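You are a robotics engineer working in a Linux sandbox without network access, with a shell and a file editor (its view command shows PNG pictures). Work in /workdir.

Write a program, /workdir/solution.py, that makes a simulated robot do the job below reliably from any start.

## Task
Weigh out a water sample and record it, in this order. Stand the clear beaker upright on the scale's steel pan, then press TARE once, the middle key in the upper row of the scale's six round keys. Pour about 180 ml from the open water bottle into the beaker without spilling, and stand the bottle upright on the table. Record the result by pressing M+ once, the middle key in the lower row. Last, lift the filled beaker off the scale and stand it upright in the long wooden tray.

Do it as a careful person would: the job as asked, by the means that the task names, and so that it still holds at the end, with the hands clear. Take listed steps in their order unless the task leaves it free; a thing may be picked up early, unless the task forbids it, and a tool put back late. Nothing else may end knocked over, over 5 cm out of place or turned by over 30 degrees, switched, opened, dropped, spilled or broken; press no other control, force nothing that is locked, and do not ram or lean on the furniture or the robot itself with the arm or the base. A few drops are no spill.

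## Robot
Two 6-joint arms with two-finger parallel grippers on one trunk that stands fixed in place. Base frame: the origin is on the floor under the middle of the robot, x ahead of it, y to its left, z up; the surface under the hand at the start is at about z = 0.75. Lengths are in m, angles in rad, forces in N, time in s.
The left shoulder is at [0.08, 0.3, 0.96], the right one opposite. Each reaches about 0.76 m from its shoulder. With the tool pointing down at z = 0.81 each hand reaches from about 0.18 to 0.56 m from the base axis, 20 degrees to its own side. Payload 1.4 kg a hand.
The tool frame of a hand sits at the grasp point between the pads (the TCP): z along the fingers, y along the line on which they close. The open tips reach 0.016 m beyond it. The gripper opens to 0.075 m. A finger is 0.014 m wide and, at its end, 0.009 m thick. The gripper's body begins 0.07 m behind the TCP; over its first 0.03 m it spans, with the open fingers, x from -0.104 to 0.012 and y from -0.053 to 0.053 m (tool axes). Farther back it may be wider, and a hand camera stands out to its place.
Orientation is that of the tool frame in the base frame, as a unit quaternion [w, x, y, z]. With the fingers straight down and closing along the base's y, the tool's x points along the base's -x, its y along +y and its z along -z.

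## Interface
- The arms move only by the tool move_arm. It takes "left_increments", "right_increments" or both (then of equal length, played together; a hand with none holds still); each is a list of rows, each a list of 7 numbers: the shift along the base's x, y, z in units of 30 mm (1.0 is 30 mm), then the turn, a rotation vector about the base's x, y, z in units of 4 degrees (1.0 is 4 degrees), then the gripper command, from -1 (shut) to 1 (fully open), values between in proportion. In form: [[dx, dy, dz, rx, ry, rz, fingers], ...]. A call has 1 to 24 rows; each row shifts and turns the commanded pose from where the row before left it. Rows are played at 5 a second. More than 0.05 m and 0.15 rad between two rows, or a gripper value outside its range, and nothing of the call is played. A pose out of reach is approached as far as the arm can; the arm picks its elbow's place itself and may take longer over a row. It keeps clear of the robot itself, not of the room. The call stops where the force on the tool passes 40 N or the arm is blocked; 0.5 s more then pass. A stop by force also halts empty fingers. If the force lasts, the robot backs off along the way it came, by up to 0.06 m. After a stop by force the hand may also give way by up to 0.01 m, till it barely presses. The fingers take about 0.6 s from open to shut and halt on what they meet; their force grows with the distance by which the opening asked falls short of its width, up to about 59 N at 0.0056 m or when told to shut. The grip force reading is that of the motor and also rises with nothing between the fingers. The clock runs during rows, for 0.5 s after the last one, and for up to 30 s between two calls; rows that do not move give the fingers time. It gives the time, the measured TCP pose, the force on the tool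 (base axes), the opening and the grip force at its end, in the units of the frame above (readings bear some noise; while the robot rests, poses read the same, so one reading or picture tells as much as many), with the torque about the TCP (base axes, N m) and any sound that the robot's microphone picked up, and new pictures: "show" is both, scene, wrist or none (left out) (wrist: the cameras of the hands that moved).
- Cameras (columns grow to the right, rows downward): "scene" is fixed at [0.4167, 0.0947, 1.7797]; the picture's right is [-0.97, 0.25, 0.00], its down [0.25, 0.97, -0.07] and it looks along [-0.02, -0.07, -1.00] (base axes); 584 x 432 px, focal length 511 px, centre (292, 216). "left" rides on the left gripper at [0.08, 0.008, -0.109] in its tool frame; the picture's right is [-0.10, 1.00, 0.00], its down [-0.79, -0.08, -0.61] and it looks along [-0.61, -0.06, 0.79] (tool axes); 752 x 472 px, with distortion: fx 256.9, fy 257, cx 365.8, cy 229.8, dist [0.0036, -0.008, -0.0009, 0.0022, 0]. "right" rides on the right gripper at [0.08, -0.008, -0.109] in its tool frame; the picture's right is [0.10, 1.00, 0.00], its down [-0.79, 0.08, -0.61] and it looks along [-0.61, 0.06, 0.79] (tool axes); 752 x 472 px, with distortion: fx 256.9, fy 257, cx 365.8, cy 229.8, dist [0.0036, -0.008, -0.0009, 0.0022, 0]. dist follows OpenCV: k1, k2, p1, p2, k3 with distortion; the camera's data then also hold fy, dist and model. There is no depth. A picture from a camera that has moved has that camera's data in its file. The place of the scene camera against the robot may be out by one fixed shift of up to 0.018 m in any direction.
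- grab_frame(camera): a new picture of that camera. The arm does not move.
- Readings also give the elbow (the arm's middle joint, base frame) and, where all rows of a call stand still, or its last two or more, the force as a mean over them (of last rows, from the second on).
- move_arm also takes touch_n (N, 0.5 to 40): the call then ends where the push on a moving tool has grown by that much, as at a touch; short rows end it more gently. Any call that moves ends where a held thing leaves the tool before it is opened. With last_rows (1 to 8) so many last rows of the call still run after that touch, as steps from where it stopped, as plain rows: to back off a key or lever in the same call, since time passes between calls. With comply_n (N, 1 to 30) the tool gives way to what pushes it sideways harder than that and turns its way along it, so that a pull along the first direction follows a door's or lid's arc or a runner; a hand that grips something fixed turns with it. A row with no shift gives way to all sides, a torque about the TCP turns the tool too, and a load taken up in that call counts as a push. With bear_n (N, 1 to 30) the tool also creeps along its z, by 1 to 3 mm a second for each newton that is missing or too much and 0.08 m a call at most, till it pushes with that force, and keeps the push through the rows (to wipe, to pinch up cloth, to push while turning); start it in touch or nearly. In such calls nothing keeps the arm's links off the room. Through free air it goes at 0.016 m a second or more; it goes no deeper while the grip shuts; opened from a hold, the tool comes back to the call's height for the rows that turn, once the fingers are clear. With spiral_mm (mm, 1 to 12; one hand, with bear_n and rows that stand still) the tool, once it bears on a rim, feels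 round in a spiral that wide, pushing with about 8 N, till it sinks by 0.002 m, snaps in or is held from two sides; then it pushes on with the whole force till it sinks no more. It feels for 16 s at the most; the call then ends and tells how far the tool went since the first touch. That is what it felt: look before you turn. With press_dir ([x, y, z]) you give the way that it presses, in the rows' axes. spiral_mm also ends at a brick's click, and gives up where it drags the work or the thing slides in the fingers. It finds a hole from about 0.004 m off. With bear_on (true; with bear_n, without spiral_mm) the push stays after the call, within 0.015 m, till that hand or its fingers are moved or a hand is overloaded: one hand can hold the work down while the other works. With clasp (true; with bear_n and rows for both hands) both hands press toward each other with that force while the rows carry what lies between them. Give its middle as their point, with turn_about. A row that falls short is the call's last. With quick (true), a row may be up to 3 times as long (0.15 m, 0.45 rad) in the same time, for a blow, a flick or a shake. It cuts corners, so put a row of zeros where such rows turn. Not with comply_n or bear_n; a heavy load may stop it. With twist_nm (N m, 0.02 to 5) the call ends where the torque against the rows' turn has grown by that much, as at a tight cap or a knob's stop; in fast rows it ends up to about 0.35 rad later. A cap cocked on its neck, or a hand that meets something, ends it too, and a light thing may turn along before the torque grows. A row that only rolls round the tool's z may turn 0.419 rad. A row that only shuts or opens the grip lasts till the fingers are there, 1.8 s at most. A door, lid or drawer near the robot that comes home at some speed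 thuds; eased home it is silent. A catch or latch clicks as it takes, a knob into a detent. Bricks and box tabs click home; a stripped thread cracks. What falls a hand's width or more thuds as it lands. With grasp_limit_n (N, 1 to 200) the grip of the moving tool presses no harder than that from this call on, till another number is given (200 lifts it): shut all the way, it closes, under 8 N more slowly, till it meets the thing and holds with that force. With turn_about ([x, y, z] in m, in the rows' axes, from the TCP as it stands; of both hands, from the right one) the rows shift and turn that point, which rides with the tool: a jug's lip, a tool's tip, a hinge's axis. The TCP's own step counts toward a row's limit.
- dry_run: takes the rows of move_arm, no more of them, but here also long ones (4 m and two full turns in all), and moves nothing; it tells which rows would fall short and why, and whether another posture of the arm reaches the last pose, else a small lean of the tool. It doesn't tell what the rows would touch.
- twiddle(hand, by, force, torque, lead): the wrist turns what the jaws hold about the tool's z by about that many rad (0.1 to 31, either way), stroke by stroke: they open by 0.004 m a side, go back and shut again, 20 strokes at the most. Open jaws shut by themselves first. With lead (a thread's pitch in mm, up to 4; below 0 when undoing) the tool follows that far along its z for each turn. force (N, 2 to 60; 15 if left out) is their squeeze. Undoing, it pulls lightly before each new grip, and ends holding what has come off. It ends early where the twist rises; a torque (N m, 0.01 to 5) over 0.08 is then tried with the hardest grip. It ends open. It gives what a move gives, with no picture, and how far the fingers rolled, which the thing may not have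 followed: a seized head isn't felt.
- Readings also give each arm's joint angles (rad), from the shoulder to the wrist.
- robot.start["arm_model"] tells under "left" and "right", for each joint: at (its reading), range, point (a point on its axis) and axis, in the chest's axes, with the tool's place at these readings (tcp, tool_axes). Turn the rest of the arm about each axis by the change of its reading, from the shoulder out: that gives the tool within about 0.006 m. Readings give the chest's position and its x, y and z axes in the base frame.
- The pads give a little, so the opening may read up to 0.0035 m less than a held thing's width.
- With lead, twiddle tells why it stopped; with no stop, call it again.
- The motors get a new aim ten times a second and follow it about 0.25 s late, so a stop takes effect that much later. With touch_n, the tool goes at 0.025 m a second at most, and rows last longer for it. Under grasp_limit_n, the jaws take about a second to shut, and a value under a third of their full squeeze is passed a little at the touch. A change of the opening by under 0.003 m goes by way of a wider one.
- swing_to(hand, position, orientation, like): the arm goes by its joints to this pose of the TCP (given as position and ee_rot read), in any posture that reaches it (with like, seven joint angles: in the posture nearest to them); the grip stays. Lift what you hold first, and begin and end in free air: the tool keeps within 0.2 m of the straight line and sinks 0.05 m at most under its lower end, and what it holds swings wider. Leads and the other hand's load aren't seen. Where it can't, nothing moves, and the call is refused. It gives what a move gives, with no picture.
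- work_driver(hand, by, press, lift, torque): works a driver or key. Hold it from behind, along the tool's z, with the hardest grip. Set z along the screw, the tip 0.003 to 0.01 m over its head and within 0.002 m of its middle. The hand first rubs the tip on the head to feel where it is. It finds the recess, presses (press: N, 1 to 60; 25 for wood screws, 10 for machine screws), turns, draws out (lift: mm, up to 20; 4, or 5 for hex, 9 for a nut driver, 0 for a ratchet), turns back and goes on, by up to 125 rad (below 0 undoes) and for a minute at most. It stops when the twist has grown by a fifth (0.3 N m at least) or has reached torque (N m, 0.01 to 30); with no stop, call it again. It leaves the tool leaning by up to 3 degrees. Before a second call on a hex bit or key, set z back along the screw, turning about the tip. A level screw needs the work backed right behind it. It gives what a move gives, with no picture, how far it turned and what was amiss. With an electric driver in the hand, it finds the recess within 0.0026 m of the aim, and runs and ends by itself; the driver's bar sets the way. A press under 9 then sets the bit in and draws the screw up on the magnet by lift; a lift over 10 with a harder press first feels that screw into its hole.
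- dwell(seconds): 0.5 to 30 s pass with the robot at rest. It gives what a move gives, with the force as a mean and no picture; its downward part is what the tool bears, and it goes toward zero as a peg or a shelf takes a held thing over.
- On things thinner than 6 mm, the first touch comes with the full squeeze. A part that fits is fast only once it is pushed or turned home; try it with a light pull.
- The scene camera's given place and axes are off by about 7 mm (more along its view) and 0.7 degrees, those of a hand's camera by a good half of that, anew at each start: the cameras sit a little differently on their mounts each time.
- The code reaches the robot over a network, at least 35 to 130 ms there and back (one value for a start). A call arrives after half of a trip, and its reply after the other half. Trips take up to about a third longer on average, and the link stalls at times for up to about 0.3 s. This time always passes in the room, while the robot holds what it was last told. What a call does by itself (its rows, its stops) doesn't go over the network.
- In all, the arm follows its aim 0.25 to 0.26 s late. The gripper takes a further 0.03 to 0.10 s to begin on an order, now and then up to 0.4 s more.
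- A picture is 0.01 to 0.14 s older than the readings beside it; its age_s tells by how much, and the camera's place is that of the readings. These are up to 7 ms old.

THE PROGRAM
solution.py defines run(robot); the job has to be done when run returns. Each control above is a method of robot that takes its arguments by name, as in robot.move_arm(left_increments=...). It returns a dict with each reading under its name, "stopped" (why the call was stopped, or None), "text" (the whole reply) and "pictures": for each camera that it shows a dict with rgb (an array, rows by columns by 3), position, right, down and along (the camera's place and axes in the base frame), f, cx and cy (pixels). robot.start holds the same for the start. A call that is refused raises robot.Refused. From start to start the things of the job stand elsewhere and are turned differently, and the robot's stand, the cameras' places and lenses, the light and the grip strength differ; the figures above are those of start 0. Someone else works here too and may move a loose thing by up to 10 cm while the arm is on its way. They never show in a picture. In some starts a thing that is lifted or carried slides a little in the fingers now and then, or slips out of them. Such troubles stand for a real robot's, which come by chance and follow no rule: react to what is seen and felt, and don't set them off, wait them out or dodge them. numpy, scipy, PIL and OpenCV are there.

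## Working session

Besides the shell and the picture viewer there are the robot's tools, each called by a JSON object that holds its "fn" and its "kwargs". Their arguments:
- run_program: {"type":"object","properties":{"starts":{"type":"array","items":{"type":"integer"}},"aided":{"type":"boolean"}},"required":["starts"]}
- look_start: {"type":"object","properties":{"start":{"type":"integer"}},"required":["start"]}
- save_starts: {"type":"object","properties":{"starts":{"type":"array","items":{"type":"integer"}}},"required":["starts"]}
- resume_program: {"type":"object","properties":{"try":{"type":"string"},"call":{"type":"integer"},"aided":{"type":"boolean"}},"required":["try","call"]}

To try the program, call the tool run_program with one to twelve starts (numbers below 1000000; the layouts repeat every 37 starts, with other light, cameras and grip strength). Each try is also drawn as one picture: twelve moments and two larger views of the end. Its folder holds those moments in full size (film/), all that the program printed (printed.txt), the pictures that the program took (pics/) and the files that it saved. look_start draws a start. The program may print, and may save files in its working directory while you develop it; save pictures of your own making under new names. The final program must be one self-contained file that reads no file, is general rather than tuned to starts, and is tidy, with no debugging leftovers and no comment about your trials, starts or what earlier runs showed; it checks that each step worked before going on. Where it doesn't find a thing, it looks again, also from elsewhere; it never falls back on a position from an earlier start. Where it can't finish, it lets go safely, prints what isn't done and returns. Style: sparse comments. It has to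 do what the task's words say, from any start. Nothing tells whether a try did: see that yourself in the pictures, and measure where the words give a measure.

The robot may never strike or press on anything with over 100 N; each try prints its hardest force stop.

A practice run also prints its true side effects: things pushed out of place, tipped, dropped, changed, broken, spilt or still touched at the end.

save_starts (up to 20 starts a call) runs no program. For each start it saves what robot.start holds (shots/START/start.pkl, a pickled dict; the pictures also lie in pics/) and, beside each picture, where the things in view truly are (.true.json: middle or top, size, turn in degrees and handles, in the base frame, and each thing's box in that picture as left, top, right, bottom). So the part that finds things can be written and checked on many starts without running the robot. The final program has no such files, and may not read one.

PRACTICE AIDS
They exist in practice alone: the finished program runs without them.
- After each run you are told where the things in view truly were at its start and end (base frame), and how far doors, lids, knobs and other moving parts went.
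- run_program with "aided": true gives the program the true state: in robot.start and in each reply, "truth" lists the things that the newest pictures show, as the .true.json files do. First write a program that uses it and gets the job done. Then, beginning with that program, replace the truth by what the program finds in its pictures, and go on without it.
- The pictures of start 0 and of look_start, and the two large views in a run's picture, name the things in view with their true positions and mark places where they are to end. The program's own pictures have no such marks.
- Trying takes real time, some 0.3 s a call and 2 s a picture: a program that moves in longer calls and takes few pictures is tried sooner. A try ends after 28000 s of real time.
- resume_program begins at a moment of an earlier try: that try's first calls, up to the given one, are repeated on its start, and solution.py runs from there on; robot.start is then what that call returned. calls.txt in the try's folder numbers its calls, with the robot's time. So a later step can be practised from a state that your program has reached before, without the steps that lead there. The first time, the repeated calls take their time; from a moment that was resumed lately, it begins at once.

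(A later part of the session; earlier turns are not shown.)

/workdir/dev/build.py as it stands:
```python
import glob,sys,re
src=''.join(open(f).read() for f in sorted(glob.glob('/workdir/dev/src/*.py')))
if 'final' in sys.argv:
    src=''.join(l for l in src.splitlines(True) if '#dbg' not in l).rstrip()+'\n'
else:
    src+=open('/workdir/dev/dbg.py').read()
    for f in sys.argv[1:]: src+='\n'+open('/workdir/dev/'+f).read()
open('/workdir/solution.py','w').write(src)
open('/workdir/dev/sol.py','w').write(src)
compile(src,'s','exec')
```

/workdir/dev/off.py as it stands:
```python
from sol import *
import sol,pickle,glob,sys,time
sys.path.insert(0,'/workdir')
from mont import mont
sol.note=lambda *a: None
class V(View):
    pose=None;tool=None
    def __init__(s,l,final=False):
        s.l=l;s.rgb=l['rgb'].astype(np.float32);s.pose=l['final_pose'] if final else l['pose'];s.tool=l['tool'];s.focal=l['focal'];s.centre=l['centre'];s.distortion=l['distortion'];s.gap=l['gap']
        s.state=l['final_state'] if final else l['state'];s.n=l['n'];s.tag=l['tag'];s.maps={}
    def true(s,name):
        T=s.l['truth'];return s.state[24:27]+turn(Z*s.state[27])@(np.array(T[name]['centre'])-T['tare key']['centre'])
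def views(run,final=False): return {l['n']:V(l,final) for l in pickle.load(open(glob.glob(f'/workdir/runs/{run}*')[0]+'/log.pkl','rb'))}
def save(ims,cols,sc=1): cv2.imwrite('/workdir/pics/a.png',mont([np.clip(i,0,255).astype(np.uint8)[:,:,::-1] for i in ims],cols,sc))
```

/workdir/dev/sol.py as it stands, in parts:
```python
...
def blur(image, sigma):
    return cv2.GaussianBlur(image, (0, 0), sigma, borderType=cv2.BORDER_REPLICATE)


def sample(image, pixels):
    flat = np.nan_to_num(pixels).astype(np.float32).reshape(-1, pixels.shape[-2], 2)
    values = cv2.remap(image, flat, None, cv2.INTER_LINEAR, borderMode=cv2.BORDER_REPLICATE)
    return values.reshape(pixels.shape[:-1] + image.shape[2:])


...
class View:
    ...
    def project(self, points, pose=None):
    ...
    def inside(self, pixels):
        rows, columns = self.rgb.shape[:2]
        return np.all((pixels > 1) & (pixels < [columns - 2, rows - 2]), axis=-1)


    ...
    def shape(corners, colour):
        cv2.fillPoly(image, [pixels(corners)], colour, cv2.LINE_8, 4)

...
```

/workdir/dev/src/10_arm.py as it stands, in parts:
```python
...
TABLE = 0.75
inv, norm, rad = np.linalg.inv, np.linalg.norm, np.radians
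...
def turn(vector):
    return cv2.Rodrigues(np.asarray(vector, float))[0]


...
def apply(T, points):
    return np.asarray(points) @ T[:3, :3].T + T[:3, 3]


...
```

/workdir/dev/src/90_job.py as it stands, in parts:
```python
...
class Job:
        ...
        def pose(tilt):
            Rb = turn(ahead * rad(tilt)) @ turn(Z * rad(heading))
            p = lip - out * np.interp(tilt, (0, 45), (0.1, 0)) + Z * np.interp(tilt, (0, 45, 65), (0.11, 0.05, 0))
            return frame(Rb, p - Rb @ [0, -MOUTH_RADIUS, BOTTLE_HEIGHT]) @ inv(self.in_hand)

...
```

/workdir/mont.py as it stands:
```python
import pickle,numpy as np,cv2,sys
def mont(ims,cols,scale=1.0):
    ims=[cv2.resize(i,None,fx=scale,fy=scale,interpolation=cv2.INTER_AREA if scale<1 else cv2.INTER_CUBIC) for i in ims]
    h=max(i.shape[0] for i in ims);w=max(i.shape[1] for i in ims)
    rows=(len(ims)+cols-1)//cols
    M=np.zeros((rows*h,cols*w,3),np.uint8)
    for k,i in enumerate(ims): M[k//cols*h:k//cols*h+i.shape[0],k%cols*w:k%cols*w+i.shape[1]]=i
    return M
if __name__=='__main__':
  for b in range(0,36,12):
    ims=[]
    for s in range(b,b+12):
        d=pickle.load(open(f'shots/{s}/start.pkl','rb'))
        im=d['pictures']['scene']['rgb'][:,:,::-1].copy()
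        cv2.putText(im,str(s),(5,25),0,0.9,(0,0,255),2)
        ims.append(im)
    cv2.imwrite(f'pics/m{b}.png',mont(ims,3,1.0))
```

View /workdir/pics/a.png

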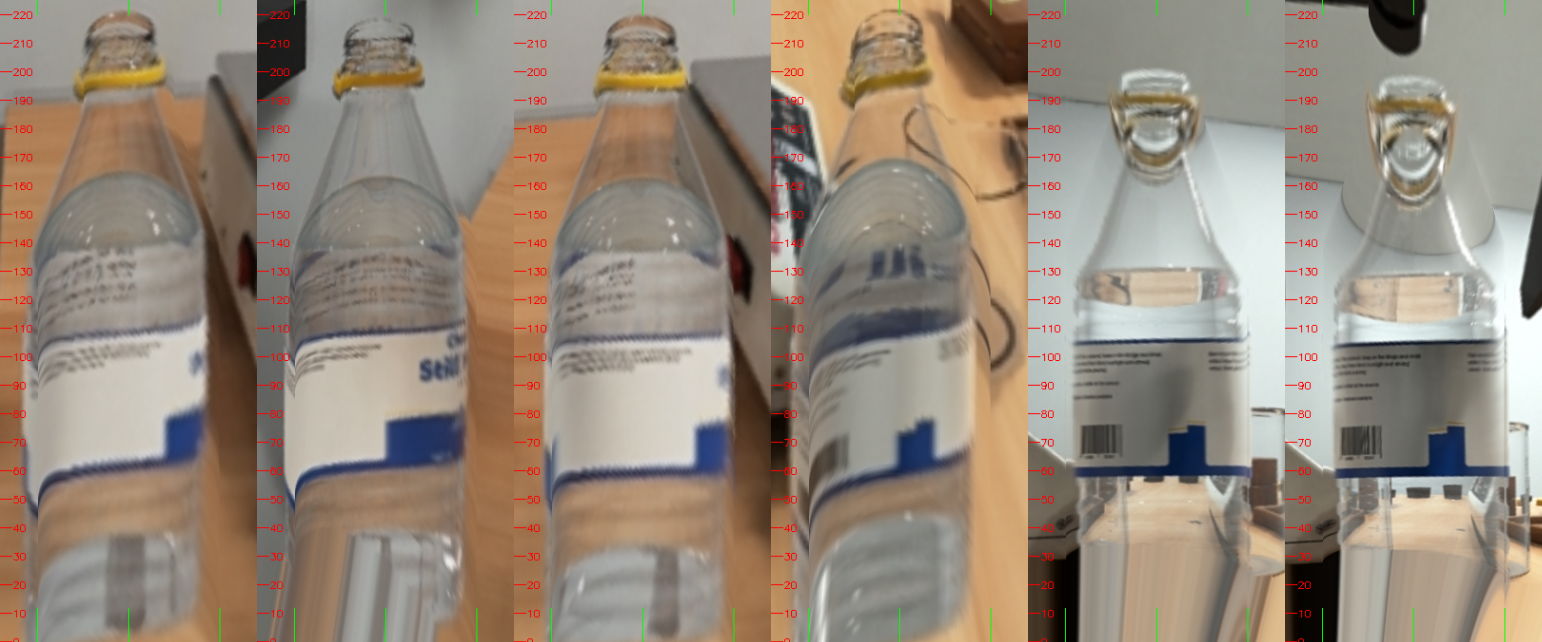

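```bash
cd /workdir/dev; cat > src/50_things.py <<'E'
BEAKER_RADIUS, BEAKER_HEIGHT = 0.035, 0.095
BOTTLE_HEIGHT, MOUTH_RADIUS, RING_HEIGHT = 0.213, 0.012, 0.196
TRAY_SIZE, TRAY_FLOOR, TRAY_RIM = np.array([0.3, 0.125]), 0.006, 0.016


def around(view, bases, model, axis=Z):
    """Pixels of a round thing's points (towards the camera, sideways, up) for each place of its base."""
    towards = view.pose[:3, 3] - bases
    towards -= np.outer(towards @ axis, axis)
    towards /= norm(towards, axis=1)[:, None]
    axes = np.stack([towards, np.cross(axis, towards), np.broadcast_to(axis, towards.shape)], 1)
    return view.project(bases[:, None] + model @ axes)


def circle(radius, height, angles):
    return np.stack([radius * np.cos(angles), radius * np.sin(angles), np.full(len(angles), height)], -1)


def beaker_lines():
    rings = [circle(radius, height, np.linspace(0, 2 * np.pi, count + 1))
             for radius, height, count in ((0.0345, 0.0945, 32), (0.026, 0.003, 16), (0.0345, 0.001, 16))]
    sides = [np.linspace((0.003, y, 0.01), (0.003, y, 0.09), 11) for y in (-0.0345, 0.0345)]
    return np.concatenate([line[:-1] for line in rings + sides]), np.concatenate([line[1:] for line in rings + sides])


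def beaker_match(view, width):
    """How well the picture's edges run along a beaker's rim, foot and sides."""
    down, right = np.gradient(blur(np.sqrt(view.rgb.mean(-1)), 0.7))
    energy = blur(right * right + down * down, 1.0)
    flow = blur(np.dstack([down * down - right * right, -2 * right * down]), 1.0) / (energy + 0.01)[..., None]
    flow = blur(flow, max(0.5, width))
    starts, ends = beaker_lines()
    model = np.r_[0.55 * starts + 0.45 * ends, 0.45 * starts + 0.55 * ends]

    def match(bases):
        first, second = np.split(around(view, bases, model), 2, axis=1)
        x, y = np.moveaxis(second - first, -1, 0)
        along = np.dstack([x * x - y * y, 2 * x * y]) / (x * x + y * y + 1e-9)[..., None]
        middle = (first + second) / 2
        return ((sample(flow, middle) * along).sum(-1) * view.inside(middle)).mean(-1)

    return match


def band(radius, height, beside):
    """Points on the near half of a coloured band, each paired with a point just off it."""
    on = circle(radius, height, np.arcsin(np.linspace(-0.9, 0.9, 11)))
    ends = circle(radius - 0.002, height, rad([-70, 70, -70, 70]))
    return np.r_[on, ends], np.r_[on + beside * Z, ends + np.outer([-1, 1, -1, 1], 0.005 * Y)]


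def bottle_match(view, width, axis=Z):
    """How well the label's blue borders and the yellow neck ring show where a bottle would have them."""
    red, green, blue = np.moveaxis(blur(view.rgb, max(0.5, width)), -1, 0)
    blueness = np.maximum((blue - red) / (blue + red + 30), 0)
    yellowness = (green - blue) / (green + blue + 30) - np.maximum((red - green) / (red + green + 30), 0)
    parts = [(blueness, band(0.03, 0.059, -0.005)), (blueness, band(0.03, 0.106, -0.005)),
             (yellowness, band(0.0165, RING_HEIGHT, -0.007))]

    def match(bases):
        total = 0
        for image, (on, off) in parts:
            pixels = around(view, bases, np.r_[on, off], axis)
            first, second = np.split(sample(image, pixels), 2, axis=1)
            total += (np.tanh((first - second) / 0.2) * view.inside(pixels[:, :len(on)])).mean(-1) / len(parts)
        return total

    return match


def locate(matcher, views, centre, reach, rise=0.0):
    """The best place for a thing's base within reach of a centre, and its mean match in these views."""
    best, step = np.asarray(centre, float), 0.004 if max(reach) > 0.05 else 0.002
    spans = [np.arange(-r, r + step / 2, step) for r in (*reach, 0 if max(reach) > 0.05 else rise)]
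    while True:
        bases = best + np.stack(np.meshgrid(*spans), -1).reshape(-1, 3)
        score = -0.02 * ((bases[:, 2] - centre[2]) / 0.006) ** 2
        for view in views:
            match = matcher(view, 0.35 * step * view.focal[0] / norm(view.pose[:3, 3] - best))
            score += np.concatenate([match(part) for part in np.array_split(bases, 1 + len(bases) // 4000)]) / len(views)
        best = bases[score.argmax()]
        if step < 0.0007:
            return best, score.max()
        step /= 2
        spans = [np.arange(-4, 5) * step] * 2 + [np.arange(-3, 4) * step if rise else [0]]


def hand_mask(view):
    """1 where the picture shows the room, 0 where the gripper may hide it."""
    mask = np.ones(view.rgb.shape[:2], np.float32)
    for side in (-1, 1):
        finger = [(x, side * (view.gap / 2 + y), z) for x, y, z in
                  ((0.009, -0.003, 0.02), (-0.008, -0.003, 0.02), (0.009, 0.007, 0.02), (0.016, 0.028, -0.07),
                   (0.016, -0.003, -0.07), (-0.104, -0.003, -0.07), (-0.104, 0.028, -0.07))]
        body = [(x, side * y, z) for x in (0.016, -0.104) for y in (0, 0.06) for z in (-0.065, -0.11)]
        for corners in (finger, body):
            cv2.fillConvexPoly(mask, cv2.convexHull(view.project(apply(view.tool, corners)).astype(np.int32)), 0)
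    return mask


def find_tray(views, centre, reach, headings):
    """The long rectangle that is darker wood than the table around it: middle, heading and match."""
    step, half = 0.003, 60
    u, v = np.meshgrid(*[np.arange(-half - round(r / step), half + round(r / step) + 1) * step for r in reach])
    points = np.dstack([u + centre[0], v + centre[1], np.full(u.shape, TABLE + 0.012)])
    layers = []
    for view in views:
        pixels = view.project(points)
        red, green, blue = np.moveaxis(sample(view.rgb, pixels), -1, 0)
        wood = (red > 1.15 * green) & (green > 1.15 * blue)
        seen = view.inside(pixels) * sample(hand_mask(view), pixels)
        layers.append((np.log(green + 10).astype(np.float32), (seen * wood).astype(np.float32)))
    best = (-1, None, None)
    for heading in headings:
        R = turn(Z * rad(heading))[:2, :2]
        total = 0
        for sign, side in ((1, 0), (-1, 0), (1, 1), (-1, 1)):
            normal, along = sign * R[:, side], R[:, 1 - side]
            count = (3, 8)[side]
            spots = normal * TRAY_SIZE[side] / 2 + np.outer(np.linspace(-0.43, 0.43, count), along * TRAY_SIZE[1 - side])
            contrast = 0
            for shade, usable in layers:
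                outer, inner = slide(shade, normal * 0.007 / step), slide(shade, -normal * 0.005 / step)
                contrast += np.tanh((outer - inner) / 0.3) * slide(usable, normal * 0.007 / step) * slide(usable, -normal * 0.005 / step)
            contrast = blur(contrast / len(layers), 1)
            for x, y in np.round(spots / step).astype(int) + half:
                total += contrast[y:y + u.shape[0] - 2 * half, x:x + u.shape[1] - 2 * half] / 22
        _, match, _, (x, y) = cv2.minMaxLoc(total)
        if match > best[0]:
            best = (match, np.array([*points[y + half, x + half, :2], TABLE + TRAY_FLOOR]), heading)
    return best[1], best[2], best[0]


def slide(image, by):
    shift = np.array([[1, 0, -by[0]], [0, 1, -by[1]]])
    return cv2.warpAffine(image, shift, image.shape[::-1], borderMode=cv2.BORDER_REPLICATE)


E
sed -i '/^BEAKER_RADIUS/d;/^BOTTLE_RADIUS/d' src/90_job.py; python build.py
cat > t31.py <<'E'
from off import *
W=views('007',True)
S=[W[n] for n in (4,6,8,12)]
def base(v,name): p=v.true(name);p[2]=TABLE;return p
for m,name in ((beaker_match,'lab beaker'),(bottle_match,'water bottle')):
    t=time.time();p,s=locate(m,S,(.58,-.03,TABLE),(.28,.3));print(name,(p-base(S[0],name))*1000,round(s,2),round(time.time()-t,1))
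    for n in ((4,6,8,12,14,20,49,51,55,59) if m is beaker_match else (4,6,8,12,14,20,22,25,30,32,34)):
        v=W[n];b=base(v,name);t=time.time()
        p,s=locate(m,[v],b+[.03,.02,0],(.13,.13));t=time.time()-t;p2,s2=locate(m,[v],b,(.016,.016),.006);p3,s3=locate(m,[v],b+[.09,-.09,0],(.052,.052));p4,s4=locate(m,[v],b+[.09,.09,0],(.052,.052))
        print('  ',n,v.tag,(p-b)*1000,round(s,2),(p2-b)*1000,round(s2,2),'clutter',round(s3,2),round(s4,2),round(t,1))
for vs in (S,[W[4]],[W[8]],[W[12]],[W[49]]):
    t=time.time();p,h,s=find_tray(vs,(.58,-.15),(.25,.25),range(0,180,4));print('tray',(p-S[0].true('wooden weight tray'))*1000,h,round(s,2),round(time.time()-t,1))
save([W[n].rgb*(.4+.6*hand_mask(W[n])[...,None]) for n in (4,83)],2,.7)
E
python t31.py
```

```text
lab beaker [-4.39 -1.05  0.  ] 0.51 5.2
   4 survey [-6.5 -3.   0. ] 0.54 [-4.5  1.  -4. ] 0.55 clutter 0.16 0.22 0.4
   6 survey [-4. -2.  0.] 0.45 [-3.5  0.5 -3.5] 0.47 clutter 0.15 0.2 0.3
   8 survey [-4.   3.5  0. ] 0.81 [-4.   3.5  0. ] 0.81 clutter 0.31 0.22 0.4
   12 survey [-6.5 -8.   0. ] 0.59 [-3.5 -4.  -4.5] 0.61 clutter 0.13 0.22 0.4
   14 survey left [-11.   6.   0.] 0.58 [-9.5  4.5 -2.5] 0.58 clutter 0.32 0.19 0.4
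   20 bottle high [-84.5  72.    0. ] 0.46 [-9.5 10.5 -0.5] 0.36 clutter 0.13 0.37 0.3
   49 beaker high [-4.  2.  0.] 0.71 [-1.5  4.  -2.5] 0.72 clutter 0.25 0.25 0.3
   51 beaker near [12. -4.  0.] 0.56 [14.5 -1.  -2.5] 0.59 clutter 0.22 0.37 0.4
   55 beaker near [0.5 4.5 0. ] 0.48 [1.  5.  0.5] 0.49 clutter 0.1 0.3 0.4
   59 beaker mid [-2.5  3.   0. ] 0.49 [-3.   3.5 -1.5] 0.59 clutter 0.09 0.28 0.4
water bottle [-3.68  0.29  0.  ] 0.33 2.3
   4 survey [-3.5  1.5  0. ] 0.43 [-3.5  0.5  1. ] 0.44 clutter 0.18 0.05 0.2
   6 survey [-4.  0.  0.] 0.54 [-3.5 -1.   1. ] 0.55 clutter 0.22 0.04 0.2
   8 survey [1. 3. 0.] 0.26 [1.  3.  0.5] 0.26 clutter 0.08 0.02 0.2
   12 survey [-2. -1.  0.] 0.45 [-2.  -3.   1.5] 0.47 clutter 0.2 0.03 0.2
   14 survey left [-1. -6.  0.] 0.27 [-0.5 -7.  -1. ] 0.27 clutter 0.13 0.13 0.1
   20 bottle high [0.5 4.5 0. ] 0.36 [-2.5  5.   3. ] 0.41 clutter 0.11 0.06 0.1
   22 bottle near [ 8.5 -4.   0. ] 0.29 [ 7.5 -2.5 -1. ] 0.44 clutter 0.01 0.02 0.2
   25 bottle near [ 8. -2.  0.] 0.4 [ 3.5 -2.   1. ] 0.44 clutter 0.2 0.16 0.2
   30 bottle mid [ 8.  -2.5  0. ] 0.39 [ 7.5 -2.  -0.5] 0.4 clutter 0.29 0.15 0.2
   32 bottle in [ 0.5 -1.5  0. ] 0.46 [ 1.  -2.   0.5] 0.47 clutter 0.25 0.08 0.2
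   34 bottle in [ 38.5 -24.    0. ] 0.31 [ 2.5 -3.5  1.5] 0.47 clutter 0.33 0.12 0.2
tray [-10.31  -7.11   0.61] 0 0.29 3.7
tray [-10.31  -4.11   0.61] 0 0.65 1.0
tray [-7.31 10.89  0.61] 0 0.51 1.1
tray [-10.31  -7.11   0.61] 0 0.68 1.2
tray [-4.31  7.89  0.61] 0 0.59 1.3
```

View /workdir/pics/a.png

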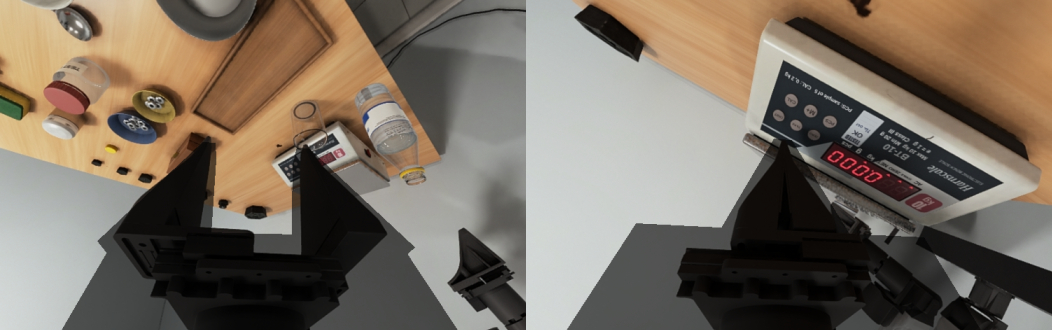

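```bash
cd /workdir; ls; ls dev dev/src; wc -l dev/src/*; cat dev/build.py; cat dev/dbg.py; cat dev/src/10_arm.py
```

```text
dev
mont.py
pics
runs
shots
show.py
solution.py
start0
tab.py
dev:
base0.py
build.py
cal.pkl
cal2.pkl
camlib.py
dbg.py
e1.py
e2.py
e3.py
e4.py
fake.py
kin.py
kinpart.py
off.py
out.txt
panel.py
sol.py
src
t1.py
t10.py
t11.py
t12.py
t13.py
t14.py
t2.py
t20.py
t21.py
t22.py
t23.py
t24.py
t25.py
t26.py
t27.py
t28.py
t3.py
t30.py
t31.py
t4.py
t5.py
t6.py
t7.py
t8.py
t9.py

dev/src:
10_arm.py
20_view.py
30_panel.py
40_display.py
50_things.py
90_job.py
  243 dev/src/10_arm.py
   93 dev/src/20_view.py
  199 dev/src/30_panel.py
   31 dev/src/40_display.py
  138 dev/src/50_things.py
  253 dev/src/90_job.py
  957 total
import glob,sys,re
src=''.join(open(f).read() for f in sorted(glob.glob('/workdir/dev/src/*.py')))
if 'final' in sys.argv:
    src=''.join(l for l in src.splitlines(True) if '#dbg' not in l).rstrip()+'\n'
else:
    src+=open('/workdir/dev/dbg.py').read()
    for f in sys.argv[1:]: src+='\n'+open('/workdir/dev/'+f).read()
open('/workdir/solution.py','w').write(src)
open('/workdir/dev/sol.py','w').write(src)
compile(src,'s','exec')


import pickle as _pickle, traceback as _tb, time as _time
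np.set_printoptions(precision=2, suppress=True, linewidth=200)
_OUT = []
_LOG = []
_S = dict(truth={}, tag='', clock=0, n=0, job=None, reply=None)


def note(*a):
    if not _OUT: _OUT.append(open('out.txt', 'w') if _S['job'] is not None or _S['n'] else None)
    print(f"[{_S['n']} {_S['clock']:.0f}s]", *a, file=_OUT[0], flush=True)


def tag(t):
    _S['tag'] = t
    note('==', t)


def trace(arm, reply, rows):
    e = apart(arm.planned, arm.pose)
    extra = [ln for ln in reply['text'].split('\n') if not ln.startswith(('left_', 'right_', 'chest', 'clock', 'left joints', 'right joints'))]
    note('  ', arm.hand[0], rows, 'at', (arm.pose[:3, 3] * 1000).round().astype(int), 'err', (e[:3] * 1000).round(1), np.degrees(e[3:]).round(1), 'gap', arm.gap, 'F', reply[arm.hand + '_ft_force'], *extra)


def keep(view):
    if not _S['n']: return
    j = _S['job']
    _LOG.append(dict(n=_S['n'], tag=_S['tag'], hand=view.arm.hand, rgb=view.rgb.astype(np.uint8), q=view.q, gap=view.gap, pose=view.pose, tool=view.tool, focal=view.focal, centre=view.centre,
                     distortion=view.distortion, truth={k: dict(v) for k, v in _S['truth'].items()}, fresh=[t['name'] for t in _S['reply'].get('truth', [])], state=j.scale.state.copy(), clock=_S['clock'], view=view))


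def true_place(name):
    T = _S['truth']
    return _S['job'].scale.at(np.array(T[name]['centre']) - T['tare key']['centre'])


class _Proxy:
    def __init__(s, robot):
        s.robot, s.start, s.Refused = robot, robot.start, robot.Refused
        for t in s.start.get('truth', []): _S['truth'][t['name']] = t

    def __getattr__(s, name):
        def call(**k):
            r = getattr(s.robot, name)(**k)
            _S['n'] += 1
            _S['clock'] = r.get('clock', _S['clock'])
            _S['reply'] = r
            for t in r.get('truth', []): _S['truth'][t['name']] = t
            return r
        return call


_run = run


def run(robot):
    t0 = _time.process_time()
    try:
        _run(_Proxy(robot))
    except Exception:
        note(_tb.format_exc())
        print(_tb.format_exc()[-600:])
    finally:
        for l in _LOG:
            v = l.pop('view')
            l['final_pose'], l['final_state'], l['mount'] = v.pose, _S['job'].scale.state, v.arm.mount
        _pickle.dump(_LOG, open('log.pkl', 'wb'))
        note('cpu', round(_time.process_time() - t0))
"""Weighs out a water sample on the bench scale and stands it in the wooden tray.

The right hand moves the beaker, presses the keys and reads the display; the left hand pours.
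Both arms are calibrated on the scale's printed panel, and all things are found with the hand cameras.
"""
import cv2
import numpy as np
from scipy.spatial.transform import Rotation

X, Y, Z = np.eye(3)
TABLE = 0.75
inv, norm, rad = np.linalg.inv, np.linalg.norm, np.radians


class Failed(Exception):
    """A step that could not be finished."""


class Stopped(Failed):
    """A motion that the robot cut short."""


def turn(vector):
    return cv2.Rodrigues(np.asarray(vector, float))[0]


def turn_vector(R):
    return Rotation.from_matrix(R).as_rotvec()


def frame(R, p):
    T = np.eye(4)
    T[:3, :3], T[:3, 3] = R, p
    return T


def shifted(T, by):
    return frame(T[:3, :3], T[:3, 3] + by)


def apply(T, points):
    return np.asarray(points) @ T[:3, :3].T + T[:3, 3]


def apart(A, B):
    """Shift and turn that lead from frame A to frame B."""
    return np.r_[B[:3, 3] - A[:3, 3], turn_vector(B[:3, :3] @ A[:3, :3].T)]


def level(heading):
    return np.array([np.cos(rad(heading)), np.sin(rad(heading)), 0.0])


def bearing(vector):
    return np.degrees(np.arctan2(vector[1], vector[0]))


def aim(p, heading, lift, roll=0.0):
    """Tool frame at p; a lift of 0 degrees points the fingers down, 90 along the heading."""
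    return frame(turn(Z * rad(heading)) @ turn(-Y * rad(lift)) @ np.diag([-1.0, 1, -1]) @ turn(Z * rad(roll)), p)


def eased(rows):
    s = np.arange(1, rows + 1) / rows
    return s * s * (3 - 2 * s)


class Chain:
    """Kinematics of one arm."""

    def __init__(self, model, chest):
        used = [i for i, axis in enumerate(model["axis"]) if any(axis)]
        self.home = np.array(model["at"])[used]
        self.low, self.high = np.array(model["range"])[used].T
        self.points = np.array(model["point"])[used] + chest
        self.axes = np.array(model["axis"])[used]
        self.axes /= norm(self.axes, axis=1)[:, None]
        self.tool = frame(Rotation.from_matrix(np.array(model["tool_axes"]).T).as_matrix(), np.add(model["tcp"], chest))
        upper, fore = np.diff(self.points[1:4], axis=0)
        straight = self.home[2] - np.arccos(upper @ fore / norm(upper) / norm(fore))
        self.low[2] = straight + 0.12

    def walk(self, q):
        R, p, points, axes = np.eye(3), np.zeros(3), [], []
        for point, axis, angle in zip(self.points, self.axes, q - self.home):
            points.append(R @ point + p)
            axes.append(R @ axis)
            R = R @ turn(axis * angle)
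            p = points[-1] - R @ point
        return frame(R, p) @ self.tool, np.array(points), np.array(axes)

    def pose(self, q):
        return self.walk(q)[0]

    def jacobian(self, q, point=(0, 0, 0)):
        T, points, axes = self.walk(q)
        return np.r_[np.cross(axes, apply(T, point) - points).T, axes.T]

    def solve(self, target, q, offset=0.0):
        """Joint angles near q for a tool frame, and how far they miss it."""
        weight = np.array([1, 1, 1, 0.2, 0.2, 0.2])
        for _ in range(30):
            T, points, axes = self.walk(q + offset)
            error = apart(T, target) * weight
            if norm(error) < 3e-5:
                break
            J = np.r_[np.cross(axes, T[:3, 3] - points).T, axes.T] * weight[:, None]
            pull = J.T @ error
            J[:, ((q <= self.low) & (pull < 0)) | ((q >= self.high) & (pull > 0))] = 0
            step = J.T @ np.linalg.solve(J @ J.T + 1e-5 * np.eye(6), error)
            q = np.clip(q + step * min(1, 0.4 / (np.abs(step).max() + 1e-9)), self.low, self.high)
            if np.abs(step).max() < 1e-5:
                break
        return q, norm(error)


class Arm:
    """Moves one arm in true coordinates, making up for its soft joints, their friction and the load."""

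    STIFFNESS = np.array([80, 80, 80, 10, 10, 10.0])
    FRICTION = rad([0.2, 0.6, 0.45, 0.3, 0.35, 0.25])

    def __init__(self, robot, hand):
        self.robot, self.hand = robot, hand
        self.chain = Chain(robot.start["arm_model"][hand], robot.start["chest position"])
        self.shoulder = self.chain.points[0]
        self.q = self.chain.home
        self.read(robot.start)
        self.goal, self.command = self.q.copy(), self.q.copy()
        self.offset, self.way, self.trim = np.zeros((3, 6))
        self.force, self.point = np.zeros((2, 3))
        self.grip = 1.0
        self.given_mount = inv(self.chain.pose(self.q)) @ camera_frame(robot.start["pictures"][hand])
        self.mount = self.given_mount
        self.tips, self.backdrop = None, []

    def read(self, reply):
        w, x, y, z = reply[self.hand + "_ee_rot"]
        T = frame(Rotation.from_quat([x, y, z, w]).as_matrix(), reply[self.hand + "_position"])
        self.q = self.chain.solve(T, np.delete(reply[self.hand + "_joint angles"], 2))[0]
        self.gap = reply[self.hand + "_finger_gap"]
        self.text = reply["text"]

    @property
    def pose(self):
        return self.chain.pose(self.q + self.offset)

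    @property
    def planned(self):
        return self.chain.pose(self.goal + self.offset)

    def room(self, target, seed=None):
        """The least angle that any joint has left at this pose; below 0 where it is out of reach."""
        q, miss = self.chain.solve(target, self.chain.home if seed is None else seed, self.offset)
        return np.minimum(q - self.chain.low, self.chain.high - q).min() if miss < 5e-4 else -10 * miss

    def follow(self, goals, force=None, trim=None, rest=1, **options):
        """Play joint goals, one a row, while the force that the tool exerts goes over to a new value."""
        force = self.force if force is None else np.asarray(force, float)
        trim = self.trim if trim is None else trim
        commands = []
        for s, goal in zip(eased(len(goals)), goals):
            self.way = np.clip(self.way + (goal - self.goal) / rad(0.15), -1, 1)
            self.goal = goal
            torque = self.chain.jacobian(goal, self.point)[:3].T @ (self.force + s * (force - self.force))
            command = goal + torque / self.STIFFNESS + self.way * self.FRICTION + self.trim + s * (trim - self.trim)
            command = np.clip(command, self.chain.low + 0.005, self.chain.high - 0.005)
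            last = commands[-1] if commands else self.command
            step = apart(self.chain.pose(last), self.chain.pose(command))
            parts = 1 + int(max(norm(step[:3]) / 0.045, norm(step[3:]) / 0.135))
            commands += list(np.linspace(last, command, parts + 1)[1:])
        self.force, self.trim = force, trim
        commands += commands[-1:] * rest
        for first in range(0, len(commands), 24):
            self.play(commands[first:first + 24], options)

    def play(self, commands, options):
        poses = [self.chain.pose(q) for q in [self.command] + commands]
        units = np.repeat([0.03, rad(4)], 3)
        rows = [(apart(A, B) / units).tolist() + [self.grip] for A, B in zip(poses, poses[1:])]
        reply = self.robot.move_arm(**{self.hand + "_increments": rows}, **options)
        self.read(reply)
        self.command = commands[-1]
        trace(self, reply, len(rows))  #dbg
        if reply["stopped"]:
            self.goal, self.command = self.q.copy(), self.q.copy()
            self.way, self.trim, self.force = np.zeros(6), np.zeros(6), np.zeros(3)
            raise Stopped(f"the {self.hand} arm was stopped: {reply['stopped']}")

    def trace(self, targets, **options):
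        """Go through these tool frames, one a row."""
        goals = [self.goal]
        for target in targets:
            goals.append(self.chain.solve(target, goals[-1], self.offset)[0])
        self.follow(goals[1:], **options)

    def move(self, target, speed=0.1, **options):
        """Go on a straight line."""
        start = self.planned
        step = apart(start, target)
        rows = 2 + int(5 * max(norm(step[:3]), 0.2 * norm(step[3:])) / speed)
        self.trace([frame(turn(s * step[3:]) @ start[:3, :3], start[:3, 3] + s * step[:3]) for s in eased(rows)], **options)

    def travel(self, target, speed=0.16):
        self.move(target, speed, trim=np.zeros(6))

    def settle(self, target=None, point=(0, 0, 0), within=0.002, rounds=3):
        """Correct the joints until a point of the tool has got to its place."""
        target = self.planned if target is None else target
        weight = np.array([1, 1, 1, 0.1, 0.1, 0.1])
        for _ in range(rounds):
            error = np.r_[apply(target, point) - apply(self.pose, point), apart(self.pose, target)[3:]]
            if norm(error[:3]) < within:
                break
            J = self.chain.jacobian(self.q + self.offset, point) * weight[:, None]
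            self.nudge(J.T @ np.linalg.solve(J @ J.T + 2e-4 * np.eye(6), error * weight))

    def point_at(self, place, point, along, within=0.0007, rounds=3):
        """Use the wrist, the finest part of the arm, to bring a point of the tool onto a line through a place."""
        across = np.eye(3) - np.outer(along, along)
        for _ in range(rounds):
            error = across @ (place - apply(self.pose, point))
            if norm(error) < within:
                break
            J = across @ self.chain.jacobian(self.q + self.offset, point)[:3] * [0, 0, 0, 1, 1, 0]
            self.nudge(J.T @ np.linalg.solve(J @ J.T + 1e-3 * np.eye(3), error))

    def nudge(self, step):
        step = np.clip(step, -0.06, 0.06)
        self.way = np.clip(self.way + step / rad(0.15), -1, 1)
        self.follow([self.goal] * 2, trim=self.trim + step, rest=0)

    def fingers(self, grip, squeeze=200):
        self.grip = grip
        self.follow([self.goal], rest=4, grasp_limit_n=squeeze)

    def look(self):
        view = View(self, self.robot.grab_frame(camera=self.hand)["pictures"][self.hand])
        if self.gap > 0.073:
            self.backdrop = self.backdrop[-4:] + [view.rgb[..., 1]]
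        return view
```

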